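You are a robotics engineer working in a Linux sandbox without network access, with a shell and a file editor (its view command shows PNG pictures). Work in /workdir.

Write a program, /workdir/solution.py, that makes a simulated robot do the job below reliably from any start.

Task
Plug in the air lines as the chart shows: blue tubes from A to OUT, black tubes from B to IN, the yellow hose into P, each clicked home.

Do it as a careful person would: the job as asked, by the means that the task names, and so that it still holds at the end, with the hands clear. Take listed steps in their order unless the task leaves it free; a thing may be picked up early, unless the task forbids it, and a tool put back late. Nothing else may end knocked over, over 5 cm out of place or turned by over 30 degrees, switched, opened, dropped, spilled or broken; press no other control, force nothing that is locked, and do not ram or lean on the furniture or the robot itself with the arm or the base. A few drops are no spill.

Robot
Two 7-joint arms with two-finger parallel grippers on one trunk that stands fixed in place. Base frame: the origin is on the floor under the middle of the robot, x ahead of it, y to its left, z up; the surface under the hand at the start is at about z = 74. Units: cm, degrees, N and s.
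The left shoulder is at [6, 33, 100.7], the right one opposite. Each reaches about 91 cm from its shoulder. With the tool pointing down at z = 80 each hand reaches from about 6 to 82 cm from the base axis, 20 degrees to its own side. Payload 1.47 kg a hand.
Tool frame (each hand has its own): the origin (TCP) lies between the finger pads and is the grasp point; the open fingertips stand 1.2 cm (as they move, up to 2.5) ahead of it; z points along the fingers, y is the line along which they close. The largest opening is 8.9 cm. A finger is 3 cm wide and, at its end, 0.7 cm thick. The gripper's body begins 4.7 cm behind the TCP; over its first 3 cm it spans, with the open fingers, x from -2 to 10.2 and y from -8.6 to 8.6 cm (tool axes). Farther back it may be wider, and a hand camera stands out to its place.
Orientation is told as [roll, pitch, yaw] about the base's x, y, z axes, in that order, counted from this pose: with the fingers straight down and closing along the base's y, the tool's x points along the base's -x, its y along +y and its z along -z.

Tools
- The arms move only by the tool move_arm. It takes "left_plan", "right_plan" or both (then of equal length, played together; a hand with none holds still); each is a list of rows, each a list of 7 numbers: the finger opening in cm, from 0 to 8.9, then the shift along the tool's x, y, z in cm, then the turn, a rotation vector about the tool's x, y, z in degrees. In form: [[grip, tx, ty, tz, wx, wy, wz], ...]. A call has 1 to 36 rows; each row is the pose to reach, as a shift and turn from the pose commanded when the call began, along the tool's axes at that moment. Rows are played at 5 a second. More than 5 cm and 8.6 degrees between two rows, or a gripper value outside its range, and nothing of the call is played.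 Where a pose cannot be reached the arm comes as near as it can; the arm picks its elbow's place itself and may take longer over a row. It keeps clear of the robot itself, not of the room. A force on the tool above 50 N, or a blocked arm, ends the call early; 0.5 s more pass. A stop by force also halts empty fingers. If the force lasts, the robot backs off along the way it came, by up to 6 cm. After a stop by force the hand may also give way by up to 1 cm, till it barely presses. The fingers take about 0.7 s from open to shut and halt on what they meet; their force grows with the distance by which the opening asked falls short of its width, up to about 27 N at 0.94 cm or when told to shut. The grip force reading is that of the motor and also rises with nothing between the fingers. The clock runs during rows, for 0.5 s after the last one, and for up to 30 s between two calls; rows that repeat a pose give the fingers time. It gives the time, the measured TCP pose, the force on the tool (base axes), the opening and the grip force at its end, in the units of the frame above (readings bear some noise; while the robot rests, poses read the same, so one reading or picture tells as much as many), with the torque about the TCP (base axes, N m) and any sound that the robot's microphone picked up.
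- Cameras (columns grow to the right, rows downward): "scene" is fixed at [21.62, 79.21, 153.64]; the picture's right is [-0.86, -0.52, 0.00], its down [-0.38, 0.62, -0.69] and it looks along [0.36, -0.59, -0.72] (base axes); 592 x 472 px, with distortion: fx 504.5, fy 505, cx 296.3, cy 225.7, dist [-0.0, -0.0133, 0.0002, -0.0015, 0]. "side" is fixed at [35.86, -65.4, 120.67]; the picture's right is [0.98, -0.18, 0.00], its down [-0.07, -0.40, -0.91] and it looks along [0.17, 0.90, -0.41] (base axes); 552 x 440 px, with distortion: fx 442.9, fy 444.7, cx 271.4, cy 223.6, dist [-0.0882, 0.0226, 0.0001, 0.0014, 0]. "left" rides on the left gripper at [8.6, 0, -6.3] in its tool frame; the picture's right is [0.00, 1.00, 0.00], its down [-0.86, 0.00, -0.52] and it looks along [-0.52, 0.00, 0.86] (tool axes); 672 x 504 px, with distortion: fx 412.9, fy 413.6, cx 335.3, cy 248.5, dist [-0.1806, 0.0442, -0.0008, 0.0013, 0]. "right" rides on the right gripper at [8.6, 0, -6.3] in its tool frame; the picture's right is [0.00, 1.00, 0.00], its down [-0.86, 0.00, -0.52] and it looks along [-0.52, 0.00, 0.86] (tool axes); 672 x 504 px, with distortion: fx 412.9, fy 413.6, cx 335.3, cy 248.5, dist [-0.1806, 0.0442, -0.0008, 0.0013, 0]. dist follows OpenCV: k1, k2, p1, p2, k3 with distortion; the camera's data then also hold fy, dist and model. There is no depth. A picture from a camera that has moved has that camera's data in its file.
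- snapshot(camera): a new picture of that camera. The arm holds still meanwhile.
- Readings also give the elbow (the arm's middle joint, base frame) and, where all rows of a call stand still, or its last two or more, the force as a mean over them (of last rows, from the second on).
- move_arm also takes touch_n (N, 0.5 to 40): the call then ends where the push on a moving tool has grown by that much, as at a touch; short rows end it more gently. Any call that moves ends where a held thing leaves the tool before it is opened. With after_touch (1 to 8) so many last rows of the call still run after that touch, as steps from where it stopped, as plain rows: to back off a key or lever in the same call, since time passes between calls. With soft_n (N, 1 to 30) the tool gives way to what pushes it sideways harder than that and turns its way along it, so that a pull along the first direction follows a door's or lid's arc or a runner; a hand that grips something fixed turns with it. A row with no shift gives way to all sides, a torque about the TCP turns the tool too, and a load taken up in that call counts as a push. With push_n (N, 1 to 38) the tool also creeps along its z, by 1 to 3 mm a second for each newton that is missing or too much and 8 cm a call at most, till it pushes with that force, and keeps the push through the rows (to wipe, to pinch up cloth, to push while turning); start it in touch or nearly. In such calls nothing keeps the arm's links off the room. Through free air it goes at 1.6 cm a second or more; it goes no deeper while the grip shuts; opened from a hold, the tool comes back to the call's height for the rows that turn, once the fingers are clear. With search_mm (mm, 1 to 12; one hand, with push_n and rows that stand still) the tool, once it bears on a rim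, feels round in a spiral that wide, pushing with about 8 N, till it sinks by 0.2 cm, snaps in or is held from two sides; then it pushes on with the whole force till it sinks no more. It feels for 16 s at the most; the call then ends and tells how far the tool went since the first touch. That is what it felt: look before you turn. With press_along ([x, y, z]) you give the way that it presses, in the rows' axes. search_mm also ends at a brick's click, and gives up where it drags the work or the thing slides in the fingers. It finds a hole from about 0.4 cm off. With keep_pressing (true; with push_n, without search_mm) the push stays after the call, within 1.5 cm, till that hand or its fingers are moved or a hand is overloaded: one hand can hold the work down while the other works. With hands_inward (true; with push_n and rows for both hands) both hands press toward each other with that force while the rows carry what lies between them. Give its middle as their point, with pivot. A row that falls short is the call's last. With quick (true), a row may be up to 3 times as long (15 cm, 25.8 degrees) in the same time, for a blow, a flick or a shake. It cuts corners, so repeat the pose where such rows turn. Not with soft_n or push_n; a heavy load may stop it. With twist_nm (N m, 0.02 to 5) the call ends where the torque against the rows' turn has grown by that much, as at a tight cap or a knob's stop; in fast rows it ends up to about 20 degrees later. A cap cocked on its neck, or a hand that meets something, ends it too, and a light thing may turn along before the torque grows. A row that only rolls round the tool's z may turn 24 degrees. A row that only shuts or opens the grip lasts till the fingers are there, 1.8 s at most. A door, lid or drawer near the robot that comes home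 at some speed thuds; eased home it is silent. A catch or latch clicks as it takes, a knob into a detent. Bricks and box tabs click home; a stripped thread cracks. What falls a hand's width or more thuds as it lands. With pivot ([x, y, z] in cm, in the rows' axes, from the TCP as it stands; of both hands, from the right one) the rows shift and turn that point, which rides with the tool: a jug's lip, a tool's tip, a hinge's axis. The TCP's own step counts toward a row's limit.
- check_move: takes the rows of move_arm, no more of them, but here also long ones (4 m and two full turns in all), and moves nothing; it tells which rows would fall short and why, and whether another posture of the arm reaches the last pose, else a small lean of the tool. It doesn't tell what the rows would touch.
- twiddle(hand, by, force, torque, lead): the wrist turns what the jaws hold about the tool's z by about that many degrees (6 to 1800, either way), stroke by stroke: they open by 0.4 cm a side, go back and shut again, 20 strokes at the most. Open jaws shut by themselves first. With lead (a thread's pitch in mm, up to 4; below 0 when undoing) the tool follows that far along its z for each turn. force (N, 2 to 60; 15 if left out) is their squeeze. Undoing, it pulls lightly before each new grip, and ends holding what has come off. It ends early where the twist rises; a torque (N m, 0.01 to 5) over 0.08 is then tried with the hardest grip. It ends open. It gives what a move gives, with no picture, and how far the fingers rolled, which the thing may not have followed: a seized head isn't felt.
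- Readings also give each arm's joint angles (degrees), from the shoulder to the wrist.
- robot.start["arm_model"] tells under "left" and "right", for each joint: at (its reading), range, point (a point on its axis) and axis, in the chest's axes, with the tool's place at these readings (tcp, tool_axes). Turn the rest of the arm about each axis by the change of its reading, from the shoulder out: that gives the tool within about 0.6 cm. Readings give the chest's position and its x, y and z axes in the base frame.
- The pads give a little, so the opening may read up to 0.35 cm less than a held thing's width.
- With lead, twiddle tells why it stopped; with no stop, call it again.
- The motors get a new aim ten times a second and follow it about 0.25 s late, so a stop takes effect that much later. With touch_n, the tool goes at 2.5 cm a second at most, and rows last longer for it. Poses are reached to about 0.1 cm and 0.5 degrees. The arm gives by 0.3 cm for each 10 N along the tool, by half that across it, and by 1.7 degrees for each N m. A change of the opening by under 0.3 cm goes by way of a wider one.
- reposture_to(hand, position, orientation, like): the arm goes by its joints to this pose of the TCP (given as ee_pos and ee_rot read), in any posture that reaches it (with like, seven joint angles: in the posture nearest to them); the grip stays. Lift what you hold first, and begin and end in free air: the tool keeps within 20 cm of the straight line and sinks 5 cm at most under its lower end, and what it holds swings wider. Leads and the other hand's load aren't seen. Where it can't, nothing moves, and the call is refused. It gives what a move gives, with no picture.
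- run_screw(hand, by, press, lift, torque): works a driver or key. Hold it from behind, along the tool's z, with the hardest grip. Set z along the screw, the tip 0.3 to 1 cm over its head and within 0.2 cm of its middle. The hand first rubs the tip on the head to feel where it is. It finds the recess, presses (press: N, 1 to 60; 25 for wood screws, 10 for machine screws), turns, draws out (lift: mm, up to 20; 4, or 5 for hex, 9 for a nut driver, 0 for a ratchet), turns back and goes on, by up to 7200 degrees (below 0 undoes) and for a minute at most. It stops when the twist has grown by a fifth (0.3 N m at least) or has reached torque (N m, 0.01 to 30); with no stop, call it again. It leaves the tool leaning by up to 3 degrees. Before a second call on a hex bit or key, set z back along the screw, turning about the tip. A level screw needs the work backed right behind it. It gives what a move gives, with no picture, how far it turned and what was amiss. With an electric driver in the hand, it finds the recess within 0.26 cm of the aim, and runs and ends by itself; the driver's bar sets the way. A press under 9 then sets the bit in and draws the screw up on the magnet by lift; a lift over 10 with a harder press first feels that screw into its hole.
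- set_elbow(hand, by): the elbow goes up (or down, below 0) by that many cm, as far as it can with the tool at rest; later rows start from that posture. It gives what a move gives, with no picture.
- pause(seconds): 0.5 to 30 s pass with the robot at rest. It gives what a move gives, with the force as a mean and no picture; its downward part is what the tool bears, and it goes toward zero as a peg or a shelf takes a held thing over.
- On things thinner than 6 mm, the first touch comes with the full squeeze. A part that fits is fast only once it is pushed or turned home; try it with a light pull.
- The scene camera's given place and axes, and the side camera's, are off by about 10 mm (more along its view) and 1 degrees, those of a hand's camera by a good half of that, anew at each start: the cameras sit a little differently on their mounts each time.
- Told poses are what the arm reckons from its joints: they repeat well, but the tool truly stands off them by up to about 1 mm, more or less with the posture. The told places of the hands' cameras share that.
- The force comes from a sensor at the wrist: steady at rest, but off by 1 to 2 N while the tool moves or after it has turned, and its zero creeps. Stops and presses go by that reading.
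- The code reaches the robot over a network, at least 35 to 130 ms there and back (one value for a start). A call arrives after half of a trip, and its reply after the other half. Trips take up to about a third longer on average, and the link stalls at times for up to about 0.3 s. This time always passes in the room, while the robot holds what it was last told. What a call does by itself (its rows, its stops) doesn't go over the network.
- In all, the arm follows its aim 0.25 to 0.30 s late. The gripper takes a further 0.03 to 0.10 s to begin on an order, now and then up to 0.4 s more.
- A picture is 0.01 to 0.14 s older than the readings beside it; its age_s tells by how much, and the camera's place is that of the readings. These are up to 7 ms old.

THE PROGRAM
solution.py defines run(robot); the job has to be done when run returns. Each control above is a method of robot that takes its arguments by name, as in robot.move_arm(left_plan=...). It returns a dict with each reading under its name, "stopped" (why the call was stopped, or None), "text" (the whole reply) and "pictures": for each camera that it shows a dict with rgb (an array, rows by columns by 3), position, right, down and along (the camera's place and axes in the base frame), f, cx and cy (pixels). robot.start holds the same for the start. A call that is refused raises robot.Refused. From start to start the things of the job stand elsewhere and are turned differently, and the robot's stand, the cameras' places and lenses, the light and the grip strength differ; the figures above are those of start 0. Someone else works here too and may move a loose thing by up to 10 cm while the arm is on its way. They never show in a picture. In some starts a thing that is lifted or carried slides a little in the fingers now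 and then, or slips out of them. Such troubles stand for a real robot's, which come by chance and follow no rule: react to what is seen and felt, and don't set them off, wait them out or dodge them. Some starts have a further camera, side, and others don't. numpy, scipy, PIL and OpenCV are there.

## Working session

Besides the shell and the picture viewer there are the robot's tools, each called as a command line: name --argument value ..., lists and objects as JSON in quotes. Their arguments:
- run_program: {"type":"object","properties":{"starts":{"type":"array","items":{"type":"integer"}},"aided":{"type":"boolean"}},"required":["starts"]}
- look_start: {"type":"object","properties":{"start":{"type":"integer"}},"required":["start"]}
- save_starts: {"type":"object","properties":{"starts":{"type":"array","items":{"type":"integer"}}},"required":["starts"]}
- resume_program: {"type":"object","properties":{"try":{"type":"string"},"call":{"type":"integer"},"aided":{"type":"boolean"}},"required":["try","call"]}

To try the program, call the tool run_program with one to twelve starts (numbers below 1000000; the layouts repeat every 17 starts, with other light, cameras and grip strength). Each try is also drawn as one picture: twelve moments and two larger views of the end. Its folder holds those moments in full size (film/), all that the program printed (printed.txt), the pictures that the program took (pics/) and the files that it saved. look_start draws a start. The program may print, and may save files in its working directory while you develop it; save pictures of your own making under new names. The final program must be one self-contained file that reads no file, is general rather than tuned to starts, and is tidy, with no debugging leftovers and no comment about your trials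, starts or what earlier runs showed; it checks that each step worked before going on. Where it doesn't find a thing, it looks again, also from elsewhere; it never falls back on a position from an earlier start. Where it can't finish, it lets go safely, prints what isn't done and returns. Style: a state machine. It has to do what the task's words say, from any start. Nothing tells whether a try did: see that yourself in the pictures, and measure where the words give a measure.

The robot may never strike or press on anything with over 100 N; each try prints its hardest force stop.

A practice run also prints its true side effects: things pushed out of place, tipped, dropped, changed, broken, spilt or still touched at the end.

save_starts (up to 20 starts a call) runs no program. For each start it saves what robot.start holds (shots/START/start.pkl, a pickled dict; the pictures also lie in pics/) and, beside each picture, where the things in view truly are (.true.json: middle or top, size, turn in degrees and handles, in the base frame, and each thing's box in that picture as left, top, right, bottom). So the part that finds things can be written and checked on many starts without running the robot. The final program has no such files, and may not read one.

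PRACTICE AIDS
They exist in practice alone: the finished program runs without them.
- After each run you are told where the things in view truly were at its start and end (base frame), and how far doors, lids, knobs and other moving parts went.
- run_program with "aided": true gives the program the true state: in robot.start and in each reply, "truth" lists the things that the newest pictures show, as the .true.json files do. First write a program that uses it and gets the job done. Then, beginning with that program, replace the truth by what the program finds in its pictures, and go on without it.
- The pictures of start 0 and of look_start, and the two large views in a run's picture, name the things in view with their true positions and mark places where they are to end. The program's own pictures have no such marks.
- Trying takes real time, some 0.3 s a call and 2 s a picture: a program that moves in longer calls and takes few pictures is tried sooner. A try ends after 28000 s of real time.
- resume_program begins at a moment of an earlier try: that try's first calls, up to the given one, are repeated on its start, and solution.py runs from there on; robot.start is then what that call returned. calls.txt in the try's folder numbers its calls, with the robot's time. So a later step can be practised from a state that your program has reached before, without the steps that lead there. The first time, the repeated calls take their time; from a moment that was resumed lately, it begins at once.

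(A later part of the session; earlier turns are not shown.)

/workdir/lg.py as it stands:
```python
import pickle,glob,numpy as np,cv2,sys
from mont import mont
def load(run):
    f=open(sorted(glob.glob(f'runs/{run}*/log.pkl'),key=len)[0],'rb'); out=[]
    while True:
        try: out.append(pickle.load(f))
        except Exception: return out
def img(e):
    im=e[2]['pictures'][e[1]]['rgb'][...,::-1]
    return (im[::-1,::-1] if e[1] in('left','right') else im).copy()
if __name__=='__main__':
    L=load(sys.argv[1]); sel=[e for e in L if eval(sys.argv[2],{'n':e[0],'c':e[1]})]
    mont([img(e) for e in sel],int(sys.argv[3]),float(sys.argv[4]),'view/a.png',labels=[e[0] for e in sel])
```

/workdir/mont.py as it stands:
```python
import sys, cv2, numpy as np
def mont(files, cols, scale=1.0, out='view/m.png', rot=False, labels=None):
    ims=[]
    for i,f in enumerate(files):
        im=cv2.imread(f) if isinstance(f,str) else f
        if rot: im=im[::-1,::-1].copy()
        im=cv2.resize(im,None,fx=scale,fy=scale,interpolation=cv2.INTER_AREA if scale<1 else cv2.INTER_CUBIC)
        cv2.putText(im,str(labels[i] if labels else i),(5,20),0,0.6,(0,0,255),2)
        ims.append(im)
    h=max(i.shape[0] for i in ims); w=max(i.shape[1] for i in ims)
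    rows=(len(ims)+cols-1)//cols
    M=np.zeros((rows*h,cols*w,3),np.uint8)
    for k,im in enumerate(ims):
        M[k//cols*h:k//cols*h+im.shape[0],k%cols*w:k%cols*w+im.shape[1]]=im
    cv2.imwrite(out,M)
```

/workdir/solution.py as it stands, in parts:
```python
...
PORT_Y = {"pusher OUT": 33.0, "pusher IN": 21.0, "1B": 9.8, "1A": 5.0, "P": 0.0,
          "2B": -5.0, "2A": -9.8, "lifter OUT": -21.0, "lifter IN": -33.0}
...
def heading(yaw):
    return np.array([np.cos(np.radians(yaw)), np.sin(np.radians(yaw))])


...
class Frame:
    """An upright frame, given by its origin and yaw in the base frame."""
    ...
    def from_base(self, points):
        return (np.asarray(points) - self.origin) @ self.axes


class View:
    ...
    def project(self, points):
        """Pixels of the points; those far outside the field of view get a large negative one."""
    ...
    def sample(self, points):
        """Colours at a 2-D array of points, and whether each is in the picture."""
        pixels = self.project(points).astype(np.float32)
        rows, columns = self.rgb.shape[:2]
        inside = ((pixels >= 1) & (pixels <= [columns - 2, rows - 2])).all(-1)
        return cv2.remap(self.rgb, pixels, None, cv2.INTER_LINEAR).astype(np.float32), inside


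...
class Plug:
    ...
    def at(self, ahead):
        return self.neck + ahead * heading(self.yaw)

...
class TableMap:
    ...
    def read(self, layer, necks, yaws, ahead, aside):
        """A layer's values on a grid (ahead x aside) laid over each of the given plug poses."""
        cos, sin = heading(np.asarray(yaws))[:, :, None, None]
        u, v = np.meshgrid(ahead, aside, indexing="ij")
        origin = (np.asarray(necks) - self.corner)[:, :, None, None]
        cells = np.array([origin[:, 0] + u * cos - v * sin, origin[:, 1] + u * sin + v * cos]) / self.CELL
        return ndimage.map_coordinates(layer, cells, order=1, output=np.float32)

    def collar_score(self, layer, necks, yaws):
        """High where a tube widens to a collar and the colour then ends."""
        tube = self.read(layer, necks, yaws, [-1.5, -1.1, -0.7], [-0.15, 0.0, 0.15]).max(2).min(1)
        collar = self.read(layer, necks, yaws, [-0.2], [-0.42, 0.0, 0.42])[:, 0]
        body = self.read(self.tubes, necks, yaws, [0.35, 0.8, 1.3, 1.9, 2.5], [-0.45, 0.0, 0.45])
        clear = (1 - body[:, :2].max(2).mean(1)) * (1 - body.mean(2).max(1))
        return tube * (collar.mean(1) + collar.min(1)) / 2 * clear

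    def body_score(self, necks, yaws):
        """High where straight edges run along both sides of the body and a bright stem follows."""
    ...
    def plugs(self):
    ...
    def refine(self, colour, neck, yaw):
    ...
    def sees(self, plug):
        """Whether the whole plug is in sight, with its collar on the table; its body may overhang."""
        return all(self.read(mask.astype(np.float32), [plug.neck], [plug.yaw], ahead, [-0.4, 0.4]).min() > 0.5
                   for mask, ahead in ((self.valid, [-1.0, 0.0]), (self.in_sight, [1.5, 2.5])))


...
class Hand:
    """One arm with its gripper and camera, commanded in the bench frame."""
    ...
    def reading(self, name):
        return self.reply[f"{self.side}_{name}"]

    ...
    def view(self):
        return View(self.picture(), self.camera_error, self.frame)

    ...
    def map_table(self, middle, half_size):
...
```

View /workdir/view/a.png

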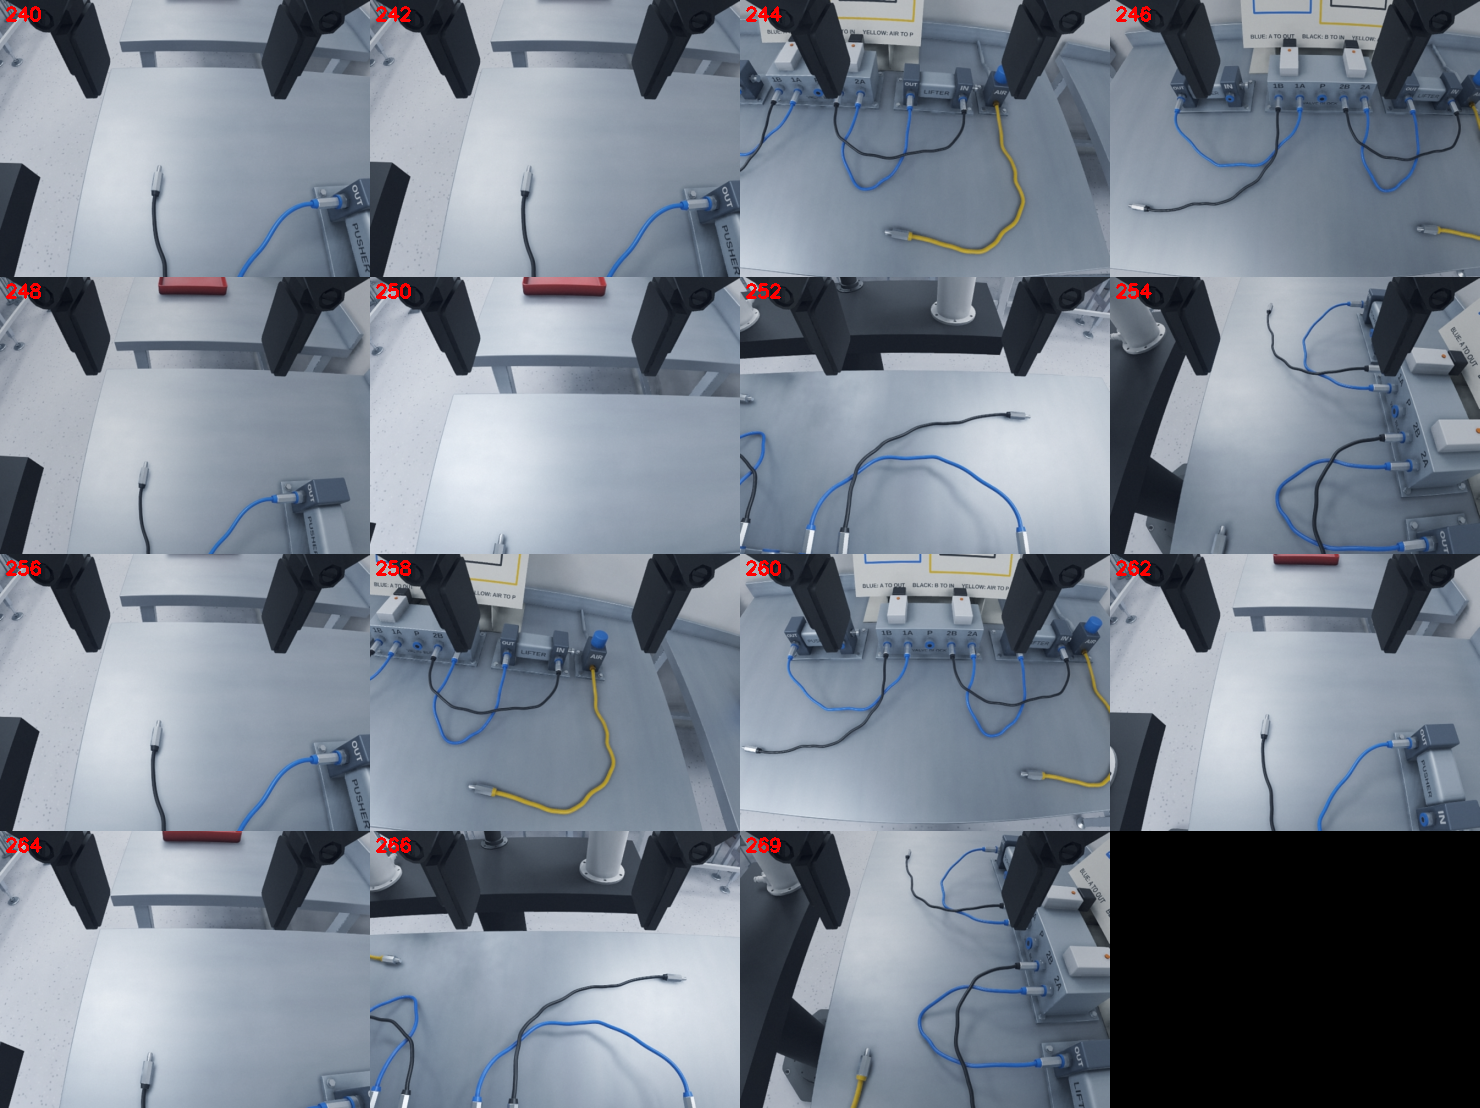

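```bash
cd /workdir; cat t_eval.py; cat t_feat.py | head -60; ls -la eval.pkl; ls runs | awk -F_ '{print $1}' | uniq -c | tr '\n' ' '; ls runs/*/log.pkl | wc -l; du -sh runs; nproc; free -g
```

```text
import sys,glob,pickle,os,numpy as np,cv2,types
from multiprocessing import Pool
from lg import load
cv2.setNumThreads(1)
SRC=open('solution.py').read()
OLD="dark = ramp(-np.maximum(blue, green), 0.25, 0.6)"
def variant(name):
    s=SRC
    if name!='base':
        ch,c=name.split(':'); e={'max':'-np.maximum(blue, green)','mean':'-self.light','min':'-logs.min(-1)'}[ch]
        assert OLD in s
        s=s.replace("        self.tubes = np.minimum(sum(self.layers.values()), 1)\n",f"        self.tubes = np.minimum(sum(self.layers.values()), 1)\n        strict = ramp(-np.maximum(blue, green) / np.maximum(cv2.dilate(({e}) * self.valid, np.ones((61, 61))) / {c}, 1.0), 0.25, 0.6)\n        self.solid = np.minimum(self.layers['blue']+self.layers['yellow']+np.minimum(self.layers['black'],cv2.morphologyEx(strict, cv2.MORPH_CLOSE, np.ones((3, 3)))),1)\n").replace("body = self.read(self.tubes,","body = self.read(self.solid,")
    m=types.ModuleType('m'+str(abs(hash(name)))); sys.modules[m.__name__]=m; exec(s,m.__dict__); return m
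V={n:variant(n) for n in sys.argv[1].split(',')}
class R: start={}
def one(run):
    out=[]; last=None
    for e in load(run):
        if e[1] not in('left','right') or not e[3] or 'truth' not in e[2]: continue
        m=e[3]; res={}
        for name,M in V.items():
            h=M.Hand(R,e[1]); h.frame=M.Frame(m['origin'],m['yaw']); h.camera_error=m['errors'][e[1]]; h.reply=e[2]; h.picture=lambda:e[2]['pictures'][e[1]]
            p=h.pose
            if p[2]<20 or abs(p[4])>20 or (e[0]%2 and p[2]>25): break
            eye=p[:2]-8.6*M.heading(p[3]); tm=h.map_table((-16.5,eye[1]+15*M.heading(p[3])[1]),(23.5,33.0)); P=tm.plugs(); used=set()
            for t in e[2]['truth']:
                if 'plug' not in t['name']: continue
                c=h.frame.from_base(t['centre']); col=t['name'].split()[0]
                if c[2]>1.2: continue
                yaw=t['yaw']+90; cand=[M.Plug(col,c[:2]-1.95*M.heading(y),y,1) for y in (yaw,yaw+180)]
                if not all(tm.sees(q) for q in cand): 
                    used|={id(q) for q in P if np.linalg.norm(q.at(1.95)-c[:2])<1.5}; continue
                hit=[q for q in P if q.colour==col and np.linalg.norm(q.at(1.95)-c[:2])<1.2]; used|={id(q) for q in hit}
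                q=max(hit,key=lambda q:q.score) if hit else None
                out.append((name,'T',run,e[0],col,q.score if q else 0,np.linalg.norm(q.at(1.95)-c[:2]) if q else np.nan,abs((q.yaw-yaw+90)%180-90) if q else np.nan))
            seated=[tm.view.project([-3.3,y,5.8]) for y in M.PORT_Y.values()]
            for q in P:
                if id(q) not in used and q.score>0.3 and (abs(q.yaw)>45 or min(np.linalg.norm(tm.view.project([*q.neck,.75])-s) for s in seated)>25):
                    out.append((name,'F',run,e[0],q.colour,q.score,*q.neck))
    return out
runs=[r[5:] for p in sys.argv[2:] for r in sorted(glob.glob('runs/'+p))]
with Pool(2) as P: O=[o for r in P.map(one,runs,1) for o in r]
pickle.dump(O,open('eval.pkl','wb'))
for name in V:
    for col in ('blue','black','yellow'):
        T=np.array([o[5:] for o in O if o[0]==name and o[1]=='T' and o[4]==col],float); F=[o for o in O if o[0]==name and o[1]=='F' and o[4]==col]; ok=T[:,0]>.3
        print(f'{name:9}{col:7} n {len(T)} recall {ok.mean():.3f} score pct5,10,25,50 {np.percentile(T[:,0],[5,10,25,50]).round(2)} pos95 {np.percentile(T[ok,1],95):.2f} yaw95 {np.percentile(T[ok,2],95):.1f} false {len(F)} {sorted((round(o[5],2) for o in F),reverse=True)[:6]}')
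exec(open('t_plug.py').read().split("if __name__")[0])
S=[]
for n in list(range(34))+[38,41,50]:
    d=pickle.load(open(f'shots/{n}/start.pkl','rb')); fr=Frame((*bench(n),74))
    T=[(t['name'].split()[0],np.array(t['centre'][:2])-fr.origin[:2]-1.95*heading(t['yaw']+90),wrap(t['yaw']+90)) for t in truth(n) if 'plug' in t['name']]
    for side in ('left','right'):
        v=View(d['pictures'][side],frame=fr)
        m=TableMap(v,visible_fn(d,side,v,fr),(-16,v.centre[1]),np.array([20,32])); ps=m.plugs()
        sc=lambda p: p.score if np.isscalar(p.score) else p.score[0]*p.score[1]**.5
        ps.sort(key=lambda p:-sc(p)); hit=set()
        for p in ps:
            e=[(np.linalg.norm(p.neck-t[1]),i) for i,t in enumerate(T) if t[0]==p.colour and abs(wrap(p.yaw-t[2]))<35]
            ok=bool(e and min(e)[0]<2.2)
            if ok and min(e)[1] in hit: continue
            if ok: hit.add(min(e)[1])
            u,w=np.arange(-3,5.5,.05),np.arange(-2,2,.05)
            U,W=np.meshgrid(u,w,indexing='ij'); P=p.neck+U[...,None]*heading(p.yaw)+W[...,None]*heading(p.yaw+90)
            im=v.sample(np.concatenate([P,np.full(U.shape+(1,),.75)],-1))[0][...,::-1].astype(np.uint8)
            S.append(dict(n=n,side=side,ok=ok,s=sc(p),score=p.score,im=im,light=m.read(m.light,[p.neck],[p.yaw],u[::2],w[::2])[0],dy=wrap(p.yaw-T[min(e)[1]][2]) if ok else 0))
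        for i,t in enumerate(T):
            if i not in hit and m.sees(Plug(t[0],t[1],t[2],0)): print('miss',n,side,t)
pickle.dump(S,open('view/S.pkl','wb'))
g=sorted([s for s in S if s['ok']],key=lambda s:s['s']); f=sorted([s for s in S if not s['ok']],key=lambda s:-s['s'])
print(len(g),len(f),'dy',np.std([s['dy'] for s in g]).round(2),np.percentile([abs(s['dy']) for s in g],[90,99,100]))
print(np.percentile([s['s'] for s in g],[1,5,10,25,50]).round(2)); print([round(s['s'],2) for s in f[:40:3]])
A=g[:38]+f[:38]; mont([s['im'] for s in A],19,1,'view/a.png',labels=['%.2f'%s['s'] for s in A])
-rw-r--r-- 1 agent agent 229319 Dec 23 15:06 eval.pkl
      1 002       1 003       1 004       1 005       1 006       1 008       1 009       1 010       2 011       4 012       6 013       1 014       1 015       1 016       1 017       1 018       1 019       1 020       1 021       1 022       8 023       6 024       8 025       1 026       1 027       1 028       1 029       1 030      12 031       1 032       1 033       1 034       1 035       1 036       1 037      10 038       1 039       1 040       1 041       1 042       9 043       8 044 105
7.8G	runs
2
               total        used        free      shared  buff/cache   available
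Mem:               3           0           3           0           0           3
Swap:              0           0           0
```

```bash
cd /workdir; cat > t_one.py <<'EOF'
import sys,numpy as np,cv2
from lg import load
from mont import mont
from solution import *
class R: start={}
def table_of(e,middle,half):
    m=e[3]; h=Hand(R,e[1]); h.frame=Frame(m['origin'],m['yaw']); h.camera_error=m['errors'][e[1]]; h.reply=e[2]; h.picture=lambda:e[2]['pictures'][e[1]]
    return h.map_table(middle,half)
if __name__=='__main__':
    L={e[0]:e for e in load(sys.argv[1])}; mid=np.array(eval(sys.argv[2])); yaw=float(sys.argv[3]); col=sys.argv[4]
    ims=[];labels=[]
    for n in map(int,sys.argv[5:]):
        tm=table_of(L[n],mid,(9.,9.))
        neck=mid-1.95*heading(yaw)
        p=tm.refine(col,neck,yaw)
        g=np.array(list(itertools.product(range(-8,9),range(-8,9),range(-4,5))))
        necks,yaws=neck+g[:,:2]*.1,yaw+g[:,2]*4.
        c=tm.collar_score(tm.layers[col],necks,yaws); b=tm.body_score(necks,yaws); i=(c*b).argmax()
        print(n,'best',necks[i].round(1),yaws[i],'collar',c[i].round(2),'body',b[i].round(2),'max collar',c.max().round(2),[(q.colour,q.at(1.95).round(1).tolist(),round(q.yaw),round(q.score,2)) for q in tm.plugs()])
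        x,y=np.meshgrid(mid[0]+np.arange(-3,3,.1/3),mid[1]+np.arange(-5,4,.1/3),indexing='ij')
        a=tm.view.sample(np.stack([x,y,np.full_like(x,.75)],-1))[0].astype(np.uint8)[...,::-1]
        lay=cv2.resize(tm.layers[col][60:120,40:130],a.shape[1::-1],interpolation=cv2.INTER_NEAREST)
        ims.append(np.vstack([a,np.repeat((lay*255).astype(np.uint8)[...,None],3,2)])); labels.append(n)
    mont(ims,5,1.0,'view/a.png',labels=labels)
EOF
python3 t_one.py 044_start132 "(-24.4,38.8)" 86 black 240 246 248 252 256 260 262 266 269 271
```

```text
240 best [-24.5  37.1] 86.0 collar 0.85 body 0.29 max collar 0.91 [('black', [-24.6, 38.8], 88, 0.25)]
246 best [-24.3  37. ] 82.0 collar 1.0 body 0.75 max collar 1.0 [('black', [-24.2, 38.4], 84, 0.75)]
248 best [-24.5  37.1] 86.0 collar 0.85 body 0.27 max collar 0.85 [('black', [-24.5, 38.8], 84, 0.24)]
252 best [-24.7  36.9] 90.0 collar 0.81 body 0.28 max collar 0.84 [('black', [-24.7, 38.6], 88, 0.25)]
256 best [-24.5  37.1] 86.0 collar 0.83 body 0.29 max collar 0.91 [('black', [-24.6, 38.6], 88, 0.26)]
260 best [-24.2  37. ] 86.0 collar 0.98 body 0.73 max collar 1.0 [('black', [-24.1, 38.4], 84, 0.73)]
262 best [-24.5  37.1] 86.0 collar 0.84 body 0.29 max collar 0.9 [('black', [-24.4, 38.8], 86, 0.26)]
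266 best [-24.7  37. ] 90.0 collar 0.78 body 0.27 max collar 0.79 [('black', [-24.7, 38.6], 88, 0.23)]
269 best [-25.3  36.1] 70.0 collar 0.0 body 0.0 max collar 0.0 []
271 best [-24.4  36.8] 86.0 collar 0.98 body 0.75 max collar 1.0 [('black', [-24.2, 38.5], 84, 0.73)]
```

View /workdir/view/a.png

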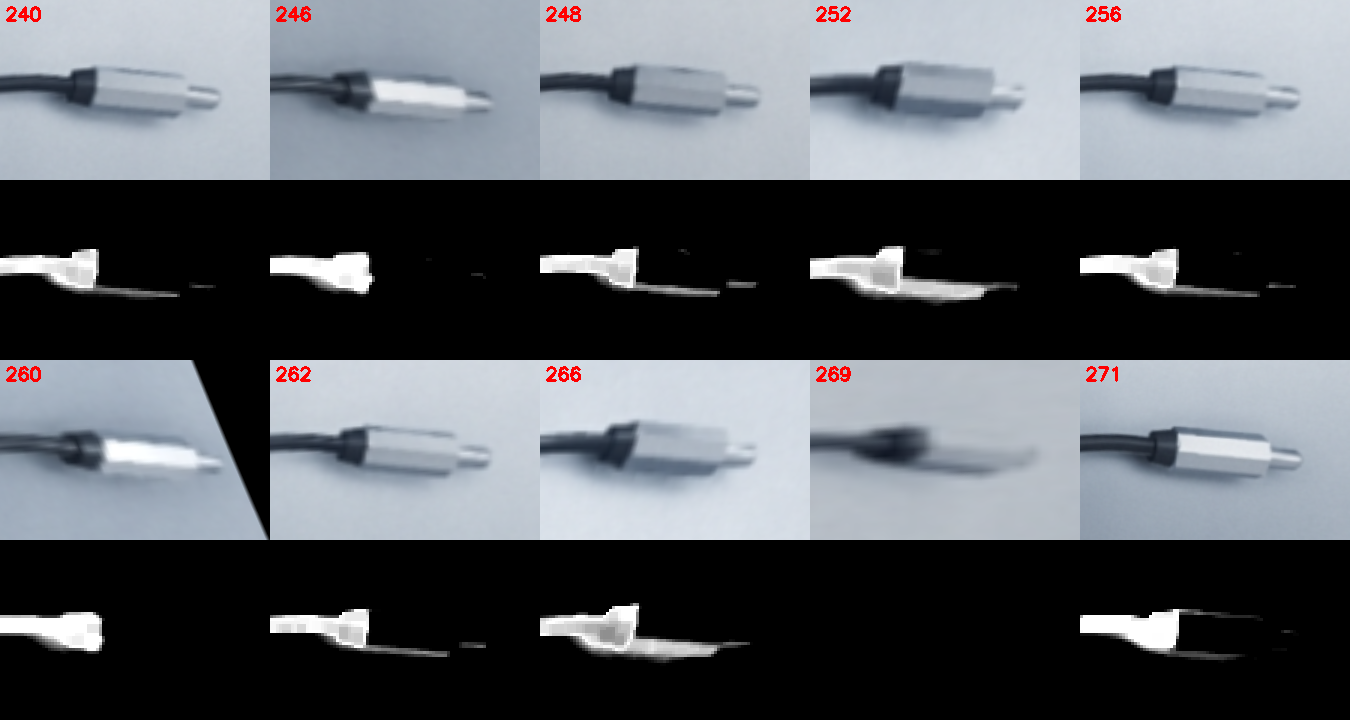

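```bash
cd /workdir; cat > t_set.py <<'EOF'
# labelled candidate patches from aided logs
import sys,glob,pickle,os,numpy as np,cv2
from multiprocessing import Pool
from lg import load
import solution as M
cv2.setNumThreads(1)
class R: start={}
U,W=np.arange(-3,6.01,.1),np.arange(-2,2.01,.1)
def cands(tm):
    found=[]
    for colour,layer in tm.layers.items():
        rim=M.ndimage.binary_dilation(layer>0.6,iterations=2)&(layer<0.8)
        necks=np.argwhere(rim[::2,::2])*2*tm.CELL+tm.corner
        if not len(necks): continue
        yaws=np.arange(0,360,15)
        scores=np.array([tm.collar_score(layer,necks,np.full(len(necks),y)) for y in yaws]); best=scores.max(0)
        while best.max()>0.2:
            i=best.argmax(); p=tm.refine(colour,necks[i],yaws[scores[:,i].argmax()])
            best[np.linalg.norm(necks-necks[i],axis=1)<1.0]=0
            if tm.sees(p): found.append(p)
    return found
def one(run):
    out=[]; k=0
    for e in load(run):
        if e[1] not in('left','right') or not e[3] or 'truth' not in e[2]: continue
        m=e[3]
        h=M.Hand(R,e[1]); h.frame=M.Frame(m['origin'],m['yaw']); h.camera_error=m['errors'][e[1]]; h.reply=e[2]; h.picture=lambda:e[2]['pictures'][e[1]]
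        p=h.pose
        if p[2]<20 or abs(p[4])>20 or abs(h.reading('gripper_width')-8.9)>.5: continue
        k+=1
        if p[2]>25 and k%2: continue
        eye=p[:2]-8.6*M.heading(p[3]); tm=h.map_table((-16.5,eye[1]+15*M.heading(p[3])[1]),(23.5,40.0))
        T=[(t['name'].split()[0],h.frame.from_base(t['centre']),t['yaw']+90) for t in e[2]['truth'] if 'plug' in t['name']]
        seated=[tm.view.project([-3.3,y,5.8]) for y in M.PORT_Y.values()]
        for q in cands(tm):
            if abs(q.yaw)<=45 and min(np.linalg.norm(tm.view.project([*q.neck,.75])-s) for s in seated)<=25: continue
            d=[(np.linalg.norm(q.at(1.95)-c[:2]),abs((q.yaw-y+90)%180-90),i) for i,(col,c,y) in enumerate(T) if col==q.colour and c[2]<1.6]
            dist,dy,i=min(d) if d else (99,0,-1)
            slant=(q.neck-tm.view.centre[:2])@M.heading(q.yaw)/tm.view.centre[2]
            raw=q.neck+0.65*slant*M.heading(q.yaw)
            pat=[tm.read(l,[raw],[q.yaw],U,W)[0].astype(np.float16) for l in (tm.light,tm.layers[q.colour],tm.tubes)]
            col=float(tm.collar_score(tm.layers[q.colour],[raw],[q.yaw])[0])
            side=(q.neck-tm.view.centre[:2])@M.heading(q.yaw+90)/tm.view.centre[2]
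            out.append(dict(run=run,n=e[0],colour=q.colour,neck=q.neck,yaw=q.yaw,score=q.score,collar=col,dist=dist,dy=dy,i=i,slant=slant,side=side,pat=np.array(pat)))
    return out
if __name__=='__main__':
    runs=[r[5:] for p in sys.argv[1:] for r in sorted(glob.glob('runs/'+p))]
    with Pool(2) as P: O=[o for r in P.map(one,runs,1) for o in r]
    pickle.dump(O,open('set.pkl','wb')); print(len(O))
EOF
time python3 t_set.py '012*' '013*' '023*' '024*' '025*' '038*'
```

```text
15347
real	2m49.560s
user	5m11.144s
sys	0m11.402s
```

```bash
cd /workdir; cat > t_set2.py <<'EOF'
import pickle,numpy as np,cv2
from mont import mont
O=pickle.load(open('set.pkl','rb'))
U,W=np.arange(-3,6.01,.1),np.arange(-2,2.01,.1)
# best candidate for each true plug; false = far from any plug of its colour
best={}
for o in O:
    if o['dist']<1.0 and o['dy']<20:
        k=(o['run'],o['n'],o['i'])
        if k not in best or o['score']>best[k]['score']: best[k]=o
T=list(best.values())
F=[o for o in O if o['dist']>1.5 or o['dy']>30]
F=[o for o in F if not any(np.linalg.norm(o['neck']-t['neck'])<2.0 for i in range(9) for t in [best.get((o['run'],o['n'],i))] if t and t['colour']==o['colour'])]
if __name__=='__main__':
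    print(len(T),len(F)); s=np.array([o['score'] for o in T]); f=np.array([o['score'] for o in F])
    for th in (.15,.2,.25,.3,.35,.4,.5): print(th,'missed',(s<=th).sum(),'false',(f>th).sum())
    def im(o):
        a=np.clip((o['pat'][0].astype(np.float32)+1.0)*170,0,255).astype(np.uint8)[::-1]
        return cv2.resize(np.repeat(a[...,None],3,2),None,fx=1.7,fy=1.7)
    A=sorted([o for o in T if o['score']<.36],key=lambda o:o['score']); A=A[::max(len(A)//60,1)][:60]; B=sorted(F,key=lambda o:-o['score'])[:240:4]
    mont([im(o) for o in A+B],20,1,'view/a.png',labels=['%.2f'%o['score'] for o in A+B])
EOF
python3 t_set2.py
```

```text
2866 8631
0.15 missed 4 false 115
0.2 missed 15 false 51
0.25 missed 46 false 21
0.3 missed 95 false 11
0.35 missed 144 false 7
0.4 missed 182 false 5
0.5 missed 290 false 2
```

View /workdir/view/a.png

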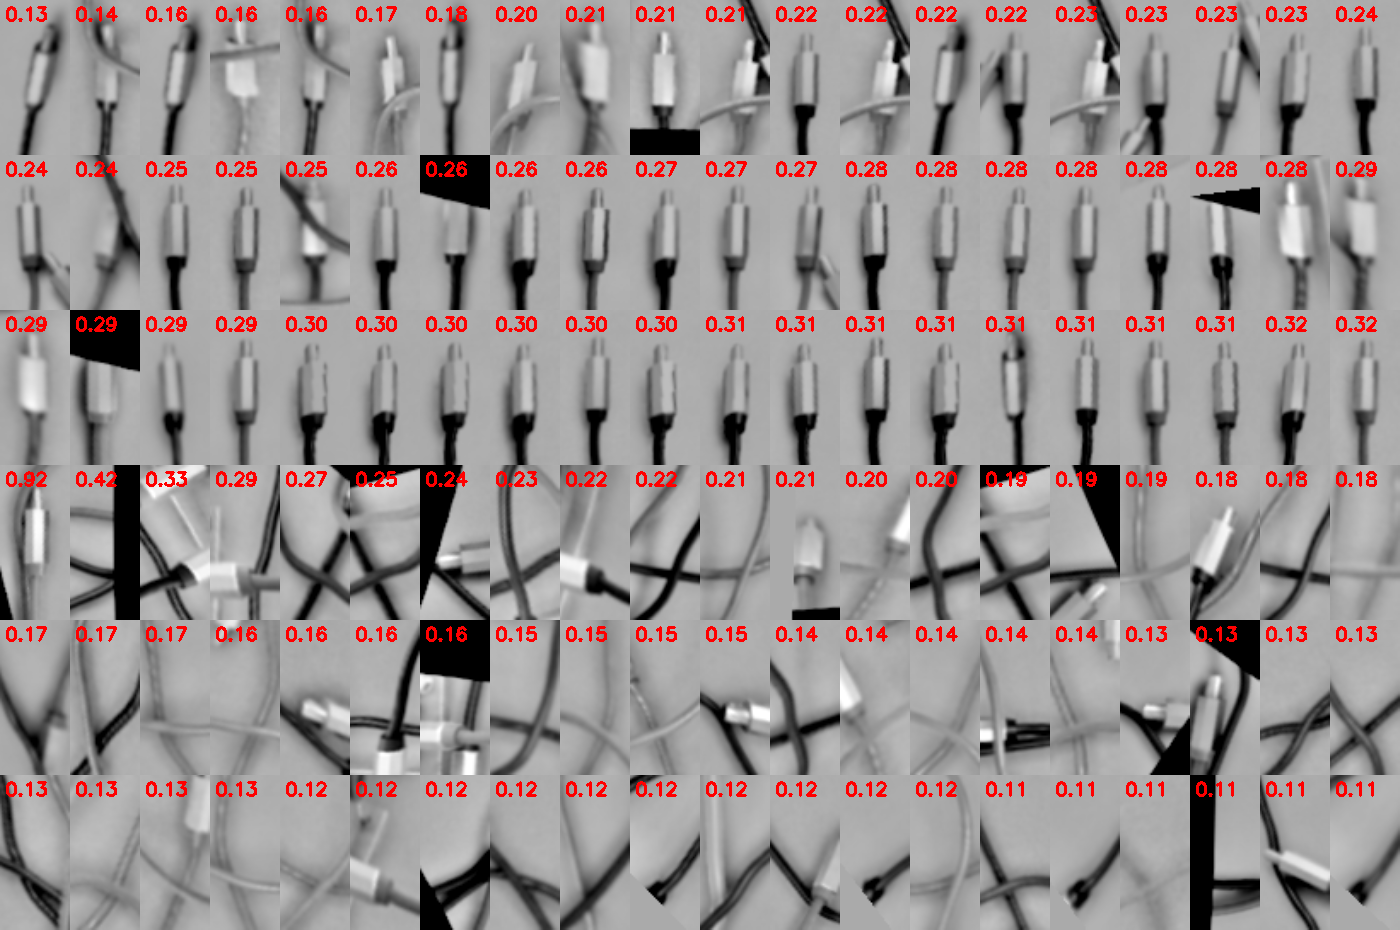

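```bash
cd /workdir; cat > t_set3.py <<'EOF'
from t_set2 import *
from scipy import ndimage
def stack(S): return np.array([o['pat'][0] for o in S],np.float32),np.array([o['collar'] for o in S])
def read(P,ahead,aside):
    u,v=np.meshgrid((np.array(ahead)+3)*10,(np.array(aside)+2)*10,indexing='ij')
    i=np.arange(len(P))[:,None,None]+0*u
    return ndimage.map_coordinates(P,[i,u+0*i,v+0*i],order=1)
def sides(P):
    s=np.diff(read(P,np.linspace(.5,2.5,7),np.linspace(-1.2,1.2,17)),axis=2)
    e=np.maximum(np.abs(s.mean(1))-.5*s.std(1),0); x=np.sqrt(e[:,:8].sum(1)*e[:,8:].sum(1)); return np.sqrt(x/(x+.4))
def sat(r,c): return np.maximum(r,0)/(np.abs(r)+c)
def old(P):
    s=read(P,[3.4,3.7,4.0],[-.65,-.2,0,.2,.65]); return .4+.8*sat((s[...,1:4].max(2)-s[...,::4].max(2)).mean(1),.08)
def outline(c,ahead=(3.4,3.7,4.0),base=.4,gain=.8):
    def f(P):
        s=read(P,ahead,[-.65,-.5,-.35,-.2,0,.2,.35,.5,.65]).mean(1)
        return base+gain*sat(s[:,3:6].max(1)-np.maximum(s[:,:3].min(1),s[:,6:].min(1)),c)
    return f
def either(c,ahead=(3.4,3.7,4.0),base=.4,gain=.8):
    def f(P):
        s=read(P,ahead,[-.65,-.35,-.2,0,.2,.35,.65]).mean(1)
        a=s[:,1:6].max(1)-s[:,::6].max(1); b=s[:,::6].min(1)-s[:,1:6].min(1)
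        return base+gain*sat(np.maximum(a,b),c)
    return f
def curv(c,ahead=(3.3,3.6,3.9),base=.4,gain=.8,k=.5,step=.15,w=.6):
    def f(P):
        s=read(P,ahead,np.arange(-w,w+.01,step)); d=np.diff(s,axis=2)
        e=np.maximum(np.abs(d.mean(1))-k*d.std(1),0); n=e.shape[1]//2
        return base+gain*sat(np.sqrt(e[:,:n].sum(1)*e[:,n:].sum(1)),c)
    return f
def bend(c,ahead=(3.3,3.6,3.9),base=.4,gain=.8,k=1.0,step=.2,w=.6):
    def f(P):
        s=read(P,ahead,np.arange(-w,w+.01,step)); d=np.diff(s,2,axis=2)
        e=np.maximum(np.abs(d.mean(1))-k*d.std(1),0)
        return base+gain*sat(e.sum(1),c)
    return f
(PT,cT),(PF,cF)=stack(T),stack(F); sT,sF=sides(PT)*cT,sides(PF)*cF
def report(name,f):
    s,g=sT*f(PT),np.sort(sF*f(PF))[::-1]
    print(f'{name:28}',' '.join(f'F{k}: th {g[k]:.2f} miss {(s<=g[k]).sum():3d} |' for k in (6,10,20,40)),' at .3: miss',(s<=.3).sum(),'false',(g>.3).sum(),' med',np.median(s).round(2))
if __name__=='__main__':
    report('old',old); report('none',lambda P:1.0)
    for c in (.04,.08,.16):
        for base,gain in ((.4,.8),(.2,1.0)):
            for n,f in (('outline',outline),('either',either),('curv',curv),('bend',bend)): report(f'{n} {c} {base}',f(c,base=base,gain=gain))
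EOF
python3 t_set3.py
```

```text
old                          F6: th 0.37 miss 161 | F10: th 0.31 miss 111 | F20: th 0.25 miss  48 | F40: th 0.21 miss  20 |  at .3: miss 94 false 12  med 0.71
none                         F6: th 0.55 miss 206 | F10: th 0.52 miss 136 | F20: th 0.49 miss  91 | F40: th 0.40 miss  50 |  at .3: miss 22 false 123  med 0.7
outline 0.04 0.4             F6: th 0.40 miss  90 | F10: th 0.36 miss  76 | F20: th 0.29 miss  51 | F40: th 0.25 miss  34 |  at .3: miss 55 false 18  med 0.77
either 0.04 0.4              F6: th 0.44 miss  84 | F10: th 0.40 miss  67 | F20: th 0.33 miss  49 | F40: th 0.27 miss  29 |  at .3: miss 38 false 28  med 0.77
curv 0.04 0.4                F6: th 0.51 miss  86 | F10: th 0.49 miss  76 | F20: th 0.44 miss  55 | F40: th 0.33 miss  34 |  at .3: miss 24 false 52  med 0.78
bend 0.04 0.4                F6: th 0.55 miss 117 | F10: th 0.51 miss  87 | F20: th 0.37 miss  46 | F40: th 0.31 miss  31 |  at .3: miss 30 false 44  med 0.8
outline 0.04 0.2             F6: th 0.40 miss 108 | F10: th 0.31 miss  75 | F20: th 0.25 miss  62 | F40: th 0.20 miss  52 |  at .3: miss 72 false 11  med 0.75
either 0.04 0.2              F6: th 0.44 miss  90 | F10: th 0.36 miss  64 | F20: th 0.29 miss  44 | F40: th 0.24 miss  37 |  at .3: miss 51 false 18  med 0.75
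curv 0.04 0.2                F6: th 0.48 miss  82 | F10: th 0.47 miss  77 | F20: th 0.42 miss  61 | F40: th 0.29 miss  24 |  at .3: miss 27 false 37  med 0.76
bend 0.04 0.2                F6: th 0.55 miss 130 | F10: th 0.50 miss  93 | F20: th 0.34 miss  44 | F40: th 0.28 miss  29 |  at .3: miss 35 false 33  med 0.79
outline 0.08 0.4             F6: th 0.37 miss  99 | F10: th 0.31 miss  67 | F20: th 0.25 miss  39 | F40: th 0.21 miss  18 |  at .3: miss 63 false 11  med 0.72
either 0.08 0.4              F6: th 0.40 miss  86 | F10: th 0.34 miss  59 | F20: th 0.28 miss  37 | F40: th 0.23 miss  23 |  at .3: miss 46 false 17  med 0.72
curv 0.08 0.4                F6: th 0.45 miss  80 | F10: th 0.44 miss  73 | F20: th 0.39 miss  56 | F40: th 0.28 miss  25 |  at .3: miss 31 false 35  med 0.73
bend 0.08 0.4                F6: th 0.54 miss 154 | F10: th 0.48 miss  93 | F20: th 0.32 miss  41 | F40: th 0.27 miss  23 |  at .3: miss 35 false 30  med 0.77
outline 0.08 0.2             F6: th 0.32 miss 106 | F10: th 0.24 miss  69 | F20: th 0.20 miss  61 | F40: th 0.16 miss  44 |  at .3: miss 95 false 7  med 0.7
either 0.08 0.2              F6: th 0.37 miss  94 | F10: th 0.30 miss  63 | F20: th 0.24 miss  44 | F40: th 0.20 miss  34 |  at .3: miss 63 false 12  med 0.69
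curv 0.08 0.2                F6: th 0.43 miss  94 | F10: th 0.41 miss  79 | F20: th 0.35 miss  57 | F40: th 0.25 miss  22 |  at .3: miss 39 false 29  med 0.71
bend 0.08 0.2                F6: th 0.53 miss 173 | F10: th 0.46 miss  98 | F20: th 0.31 miss  47 | F40: th 0.23 miss  30 |  at .3: miss 46 false 21  med 0.75
outline 0.16 0.4             F6: th 0.31 miss  83 | F10: th 0.26 miss  50 | F20: th 0.22 miss  27 | F40: th 0.19 miss  18 |  at .3: miss 74 false 7  med 0.65
either 0.16 0.4              F6: th 0.35 miss  88 | F10: th 0.29 miss  50 | F20: th 0.25 miss  34 | F40: th 0.21 miss  16 |  at .3: miss 54 false 10  med 0.65
curv 0.16 0.4                F6: th 0.40 miss  86 | F10: th 0.38 miss  71 | F20: th 0.34 miss  51 | F40: th 0.25 miss  25 |  at .3: miss 39 false 26  med 0.66
bend 0.16 0.4                F6: th 0.51 miss 184 | F10: th 0.43 miss  91 | F20: th 0.29 miss  41 | F40: th 0.24 miss  22 |  at .3: miss 41 false 18  med 0.72
outline 0.16 0.2             F6: th 0.24 miss  97 | F10: th 0.20 miss  68 | F20: th 0.17 miss  55 | F40: th 0.12 miss  26 |  at .3: miss 143 false 3  med 0.61
either 0.16 0.2              F6: th 0.30 miss  91 | F10: th 0.26 miss  70 | F20: th 0.19 miss  44 | F40: th 0.16 miss  33 |  at .3: miss 91 false 6  med 0.6
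curv 0.16 0.2                F6: th 0.37 miss 116 | F10: th 0.33 miss  85 | F20: th 0.28 miss  52 | F40: th 0.21 miss  23 |  at .3: miss 62 false 16  med 0.62
bend 0.16 0.2                F6: th 0.49 miss 246 | F10: th 0.40 miss 104 | F20: th 0.27 miss  51 | F40: th 0.20 miss  28 |  at .3: miss 65 false 15  med 0.69
```

```bash
cd /workdir; cat > t_set4.py <<'EOF'
from t_set3 import *
LT,LF=[np.array([o['pat'][1] for o in S],np.float32) for S in (T,F)]
AT,AF=[np.array([o['pat'][2] for o in S],np.float32) for S in (T,F)]
def rep(name,f):
    s,g=sT*f(PT,LT,AT),np.sort(sF*f(PF,LF,AF))[::-1]
    print(f'{name:28}',' '.join(f'F{k}: th {g[k]:.2f} miss {(s<=g[k]).sum():3d} |' for k in (6,10,20,40)),' at .3: miss',(s<=.3).sum(),'false',(g>.3).sum(),' med',np.median(s).round(2))
    return s,sF*f(PF,LF,AF)
def arms(L,w,lo,hi):
    return read(L,np.arange(lo,hi+.01,.25),[-w,w]).max(1)
if __name__=='__main__':
  for sn,st in (('old',old),('outl',outline(.12,base=.5,gain=.7)),('eith',either(.12,base=.5,gain=.7))):
    rep(sn,lambda P,L,A:st(P))
    for w,lo,hi in ((1.1,-.75,1.5),(1.3,-1,2),(1.1,-.5,.75)):
        rep(f'{sn} min {w} {lo} {hi}',lambda P,L,A:st(P)*(1-.6*arms(L,w,lo,hi).min(1)))
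        rep(f'{sn} mean {w} {lo} {hi}',lambda P,L,A:st(P)*(1-.6*arms(L,w,lo,hi).mean(1)))
        rep(f'{sn} Amin {w} {lo} {hi}',lambda P,L,A:st(P)*(1-.6*arms(A,w,lo,hi).min(1)))
EOF
python3 t_set4.py
```

```text
old                          F6: th 0.37 miss 161 | F10: th 0.31 miss 111 | F20: th 0.25 miss  48 | F40: th 0.21 miss  20 |  at .3: miss 94 false 12  med 0.71
old min 1.1 -0.75 1.5        F6: th 0.37 miss 170 | F10: th 0.27 miss  67 | F20: th 0.22 miss  34 | F40: th 0.16 miss  13 |  at .3: miss 101 false 9  med 0.71
old mean 1.1 -0.75 1.5       F6: th 0.26 miss  66 | F10: th 0.21 miss  34 | F20: th 0.18 miss  22 | F40: th 0.12 miss   7 |  at .3: miss 112 false 4  med 0.7
old Amin 1.1 -0.75 1.5       F6: th 0.30 miss 106 | F10: th 0.26 miss  60 | F20: th 0.21 miss  32 | F40: th 0.14 miss  10 |  at .3: miss 103 false 7  med 0.71
old min 1.3 -1 2             F6: th 0.37 miss 170 | F10: th 0.29 miss  95 | F20: th 0.22 miss  34 | F40: th 0.16 miss  14 |  at .3: miss 100 false 10  med 0.71
old mean 1.3 -1 2            F6: th 0.26 miss  62 | F10: th 0.21 miss  30 | F20: th 0.17 miss  20 | F40: th 0.12 miss   7 |  at .3: miss 107 false 4  med 0.71
old Amin 1.3 -1 2            F6: th 0.31 miss 121 | F10: th 0.26 miss  60 | F20: th 0.21 miss  32 | F40: th 0.14 miss  10 |  at .3: miss 104 false 8  med 0.71
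old min 1.1 -0.5 0.75        F6: th 0.37 miss 169 | F10: th 0.27 miss  69 | F20: th 0.22 miss  36 | F40: th 0.16 miss  13 |  at .3: miss 99 false 9  med 0.71
old mean 1.1 -0.5 0.75       F6: th 0.26 miss  63 | F10: th 0.22 miss  34 | F20: th 0.18 miss  21 | F40: th 0.13 miss   9 |  at .3: miss 111 false 4  med 0.7
old Amin 1.1 -0.5 0.75       F6: th 0.30 miss 103 | F10: th 0.26 miss  56 | F20: th 0.22 miss  28 | F40: th 0.15 miss  11 |  at .3: miss 99 false 7  med 0.71
outl                         F6: th 0.36 miss  81 | F10: th 0.33 miss  60 | F20: th 0.26 miss  23 | F40: th 0.23 miss  19 |  at .3: miss 48 false 15  med 0.7
outl min 1.1 -0.75 1.5       F6: th 0.36 miss  90 | F10: th 0.31 miss  61 | F20: th 0.24 miss  30 | F40: th 0.18 miss  17 |  at .3: miss 56 false 11  med 0.7
outl mean 1.1 -0.75 1.5      F6: th 0.26 miss  41 | F10: th 0.23 miss  34 | F20: th 0.17 miss  18 | F40: th 0.13 miss   9 |  at .3: miss 66 false 3  med 0.69
outl Amin 1.1 -0.75 1.5      F6: th 0.33 miss  70 | F10: th 0.26 miss  37 | F20: th 0.23 miss  32 | F40: th 0.16 miss  14 |  at .3: miss 58 false 9  med 0.7
outl min 1.3 -1 2            F6: th 0.36 miss  90 | F10: th 0.31 miss  61 | F20: th 0.24 miss  29 | F40: th 0.19 miss  19 |  at .3: miss 55 false 11  med 0.7
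outl mean 1.3 -1 2           F6: th 0.26 miss  36 | F10: th 0.23 miss  32 | F20: th 0.17 miss  18 | F40: th 0.13 miss   9 |  at .3: miss 62 false 3  med 0.7
outl Amin 1.3 -1 2           F6: th 0.33 miss  73 | F10: th 0.29 miss  53 | F20: th 0.23 miss  31 | F40: th 0.16 miss  14 |  at .3: miss 59 false 9  med 0.7
outl min 1.1 -0.5 0.75       F6: th 0.36 miss  89 | F10: th 0.31 miss  59 | F20: th 0.24 miss  30 | F40: th 0.19 miss  18 |  at .3: miss 54 false 11  med 0.7
outl mean 1.1 -0.5 0.75      F6: th 0.26 miss  34 | F10: th 0.24 miss  31 | F20: th 0.18 miss  18 | F40: th 0.13 miss   8 |  at .3: miss 61 false 3  med 0.7
outl Amin 1.1 -0.5 0.75      F6: th 0.33 miss  66 | F10: th 0.26 miss  32 | F20: th 0.23 miss  28 | F40: th 0.17 miss  15 |  at .3: miss 54 false 9  med 0.7
eith                         F6: th 0.39 miss  81 | F10: th 0.34 miss  53 | F20: th 0.30 miss  36 | F40: th 0.25 miss  18 |  at .3: miss 36 false 21  med 0.7
eith min 1.1 -0.75 1.5       F6: th 0.37 miss  78 | F10: th 0.32 miss  55 | F20: th 0.25 miss  29 | F40: th 0.20 miss  21 |  at .3: miss 46 false 14  med 0.7
eith mean 1.1 -0.75 1.5      F6: th 0.26 miss  37 | F10: th 0.24 miss  31 | F20: th 0.19 miss  17 | F40: th 0.15 miss   6 |  at .3: miss 56 false 4  med 0.69
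eith Amin 1.1 -0.75 1.5      F6: th 0.33 miss  61 | F10: th 0.30 miss  50 | F20: th 0.24 miss  29 | F40: th 0.18 miss  16 |  at .3: miss 48 false 11  med 0.69
eith min 1.3 -1 2            F6: th 0.37 miss  78 | F10: th 0.33 miss  56 | F20: th 0.25 miss  28 | F40: th 0.20 miss  20 |  at .3: miss 45 false 14  med 0.7
eith mean 1.3 -1 2           F6: th 0.26 miss  34 | F10: th 0.25 miss  32 | F20: th 0.18 miss  15 | F40: th 0.14 miss   6 |  at .3: miss 52 false 4  med 0.69
eith Amin 1.3 -1 2           F6: th 0.33 miss  64 | F10: th 0.30 miss  53 | F20: th 0.24 miss  29 | F40: th 0.19 miss  17 |  at .3: miss 49 false 11  med 0.69
eith min 1.1 -0.5 0.75       F6: th 0.37 miss  77 | F10: th 0.33 miss  54 | F20: th 0.25 miss  27 | F40: th 0.20 miss  19 |  at .3: miss 44 false 14  med 0.7
eith mean 1.1 -0.5 0.75      F6: th 0.28 miss  42 | F10: th 0.25 miss  30 | F20: th 0.20 miss  19 | F40: th 0.15 miss  10 |  at .3: miss 54 false 5  med 0.69
eith Amin 1.1 -0.5 0.75      F6: th 0.33 miss  58 | F10: th 0.30 miss  46 | F20: th 0.24 miss  27 | F40: th 0.19 miss  16 |  at .3: miss 44 false 11  med 0.69
```

```bash
cd /workdir; cp -r src src_v044; cat > t_set5.py <<'EOF'
from t_set2 import *
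r=np.array([np.hypot(o['slant'],o['side']) for o in T]); d=np.array([o['dist'] for o in T]); dy=np.array([o['dy'] for o in T]); s=np.array([o['score'] for o in T])
for a,b in ((0,.3),(.3,.5),(.5,.7),(.7,.85),(.85,1.0),(1,1.3)):
    k=(r>=a)&(r<b)&(s>.3); print(a,b,k.sum(),'dist',np.percentile(d[k],[50,90,99]).round(2),'yaw',np.percentile(dy[k],[50,90,99]).round(1),'score',np.median(s[k]).round(2))
EOF
python3 t_set5.py
cat ed.py
```

```text
0 0.3 506 dist [0.15 0.27 0.41] yaw [0.5 2.  4.5] score 0.75
0.3 0.5 675 dist [0.16 0.31 0.42] yaw [1.  2.  4.5] score 0.72
0.5 0.7 666 dist [0.17 0.32 0.6 ] yaw [1.  2.5 5.2] score 0.73
0.7 0.85 598 dist [0.18 0.32 0.46] yaw [1. 3. 7.] score 0.7
0.85 1.0 262 dist [0.2  0.37 0.59] yaw [ 1.   3.5 11.4] score 0.65
1 1.3 64 dist [0.25 0.45 0.57] yaw [ 1.5  4.5 12.9] score 0.59
def sub(path,old,new,count=1):
    s=open(path).read(); assert old in s,(path,old); open(path,'w').write(s.replace(old,new,count))
def between(path,a,b,new):
    s=open(path).read(); i=s.index(a); j=s.index(b,i); open(path,'w').write(s[:i]+new+s[j:])
```

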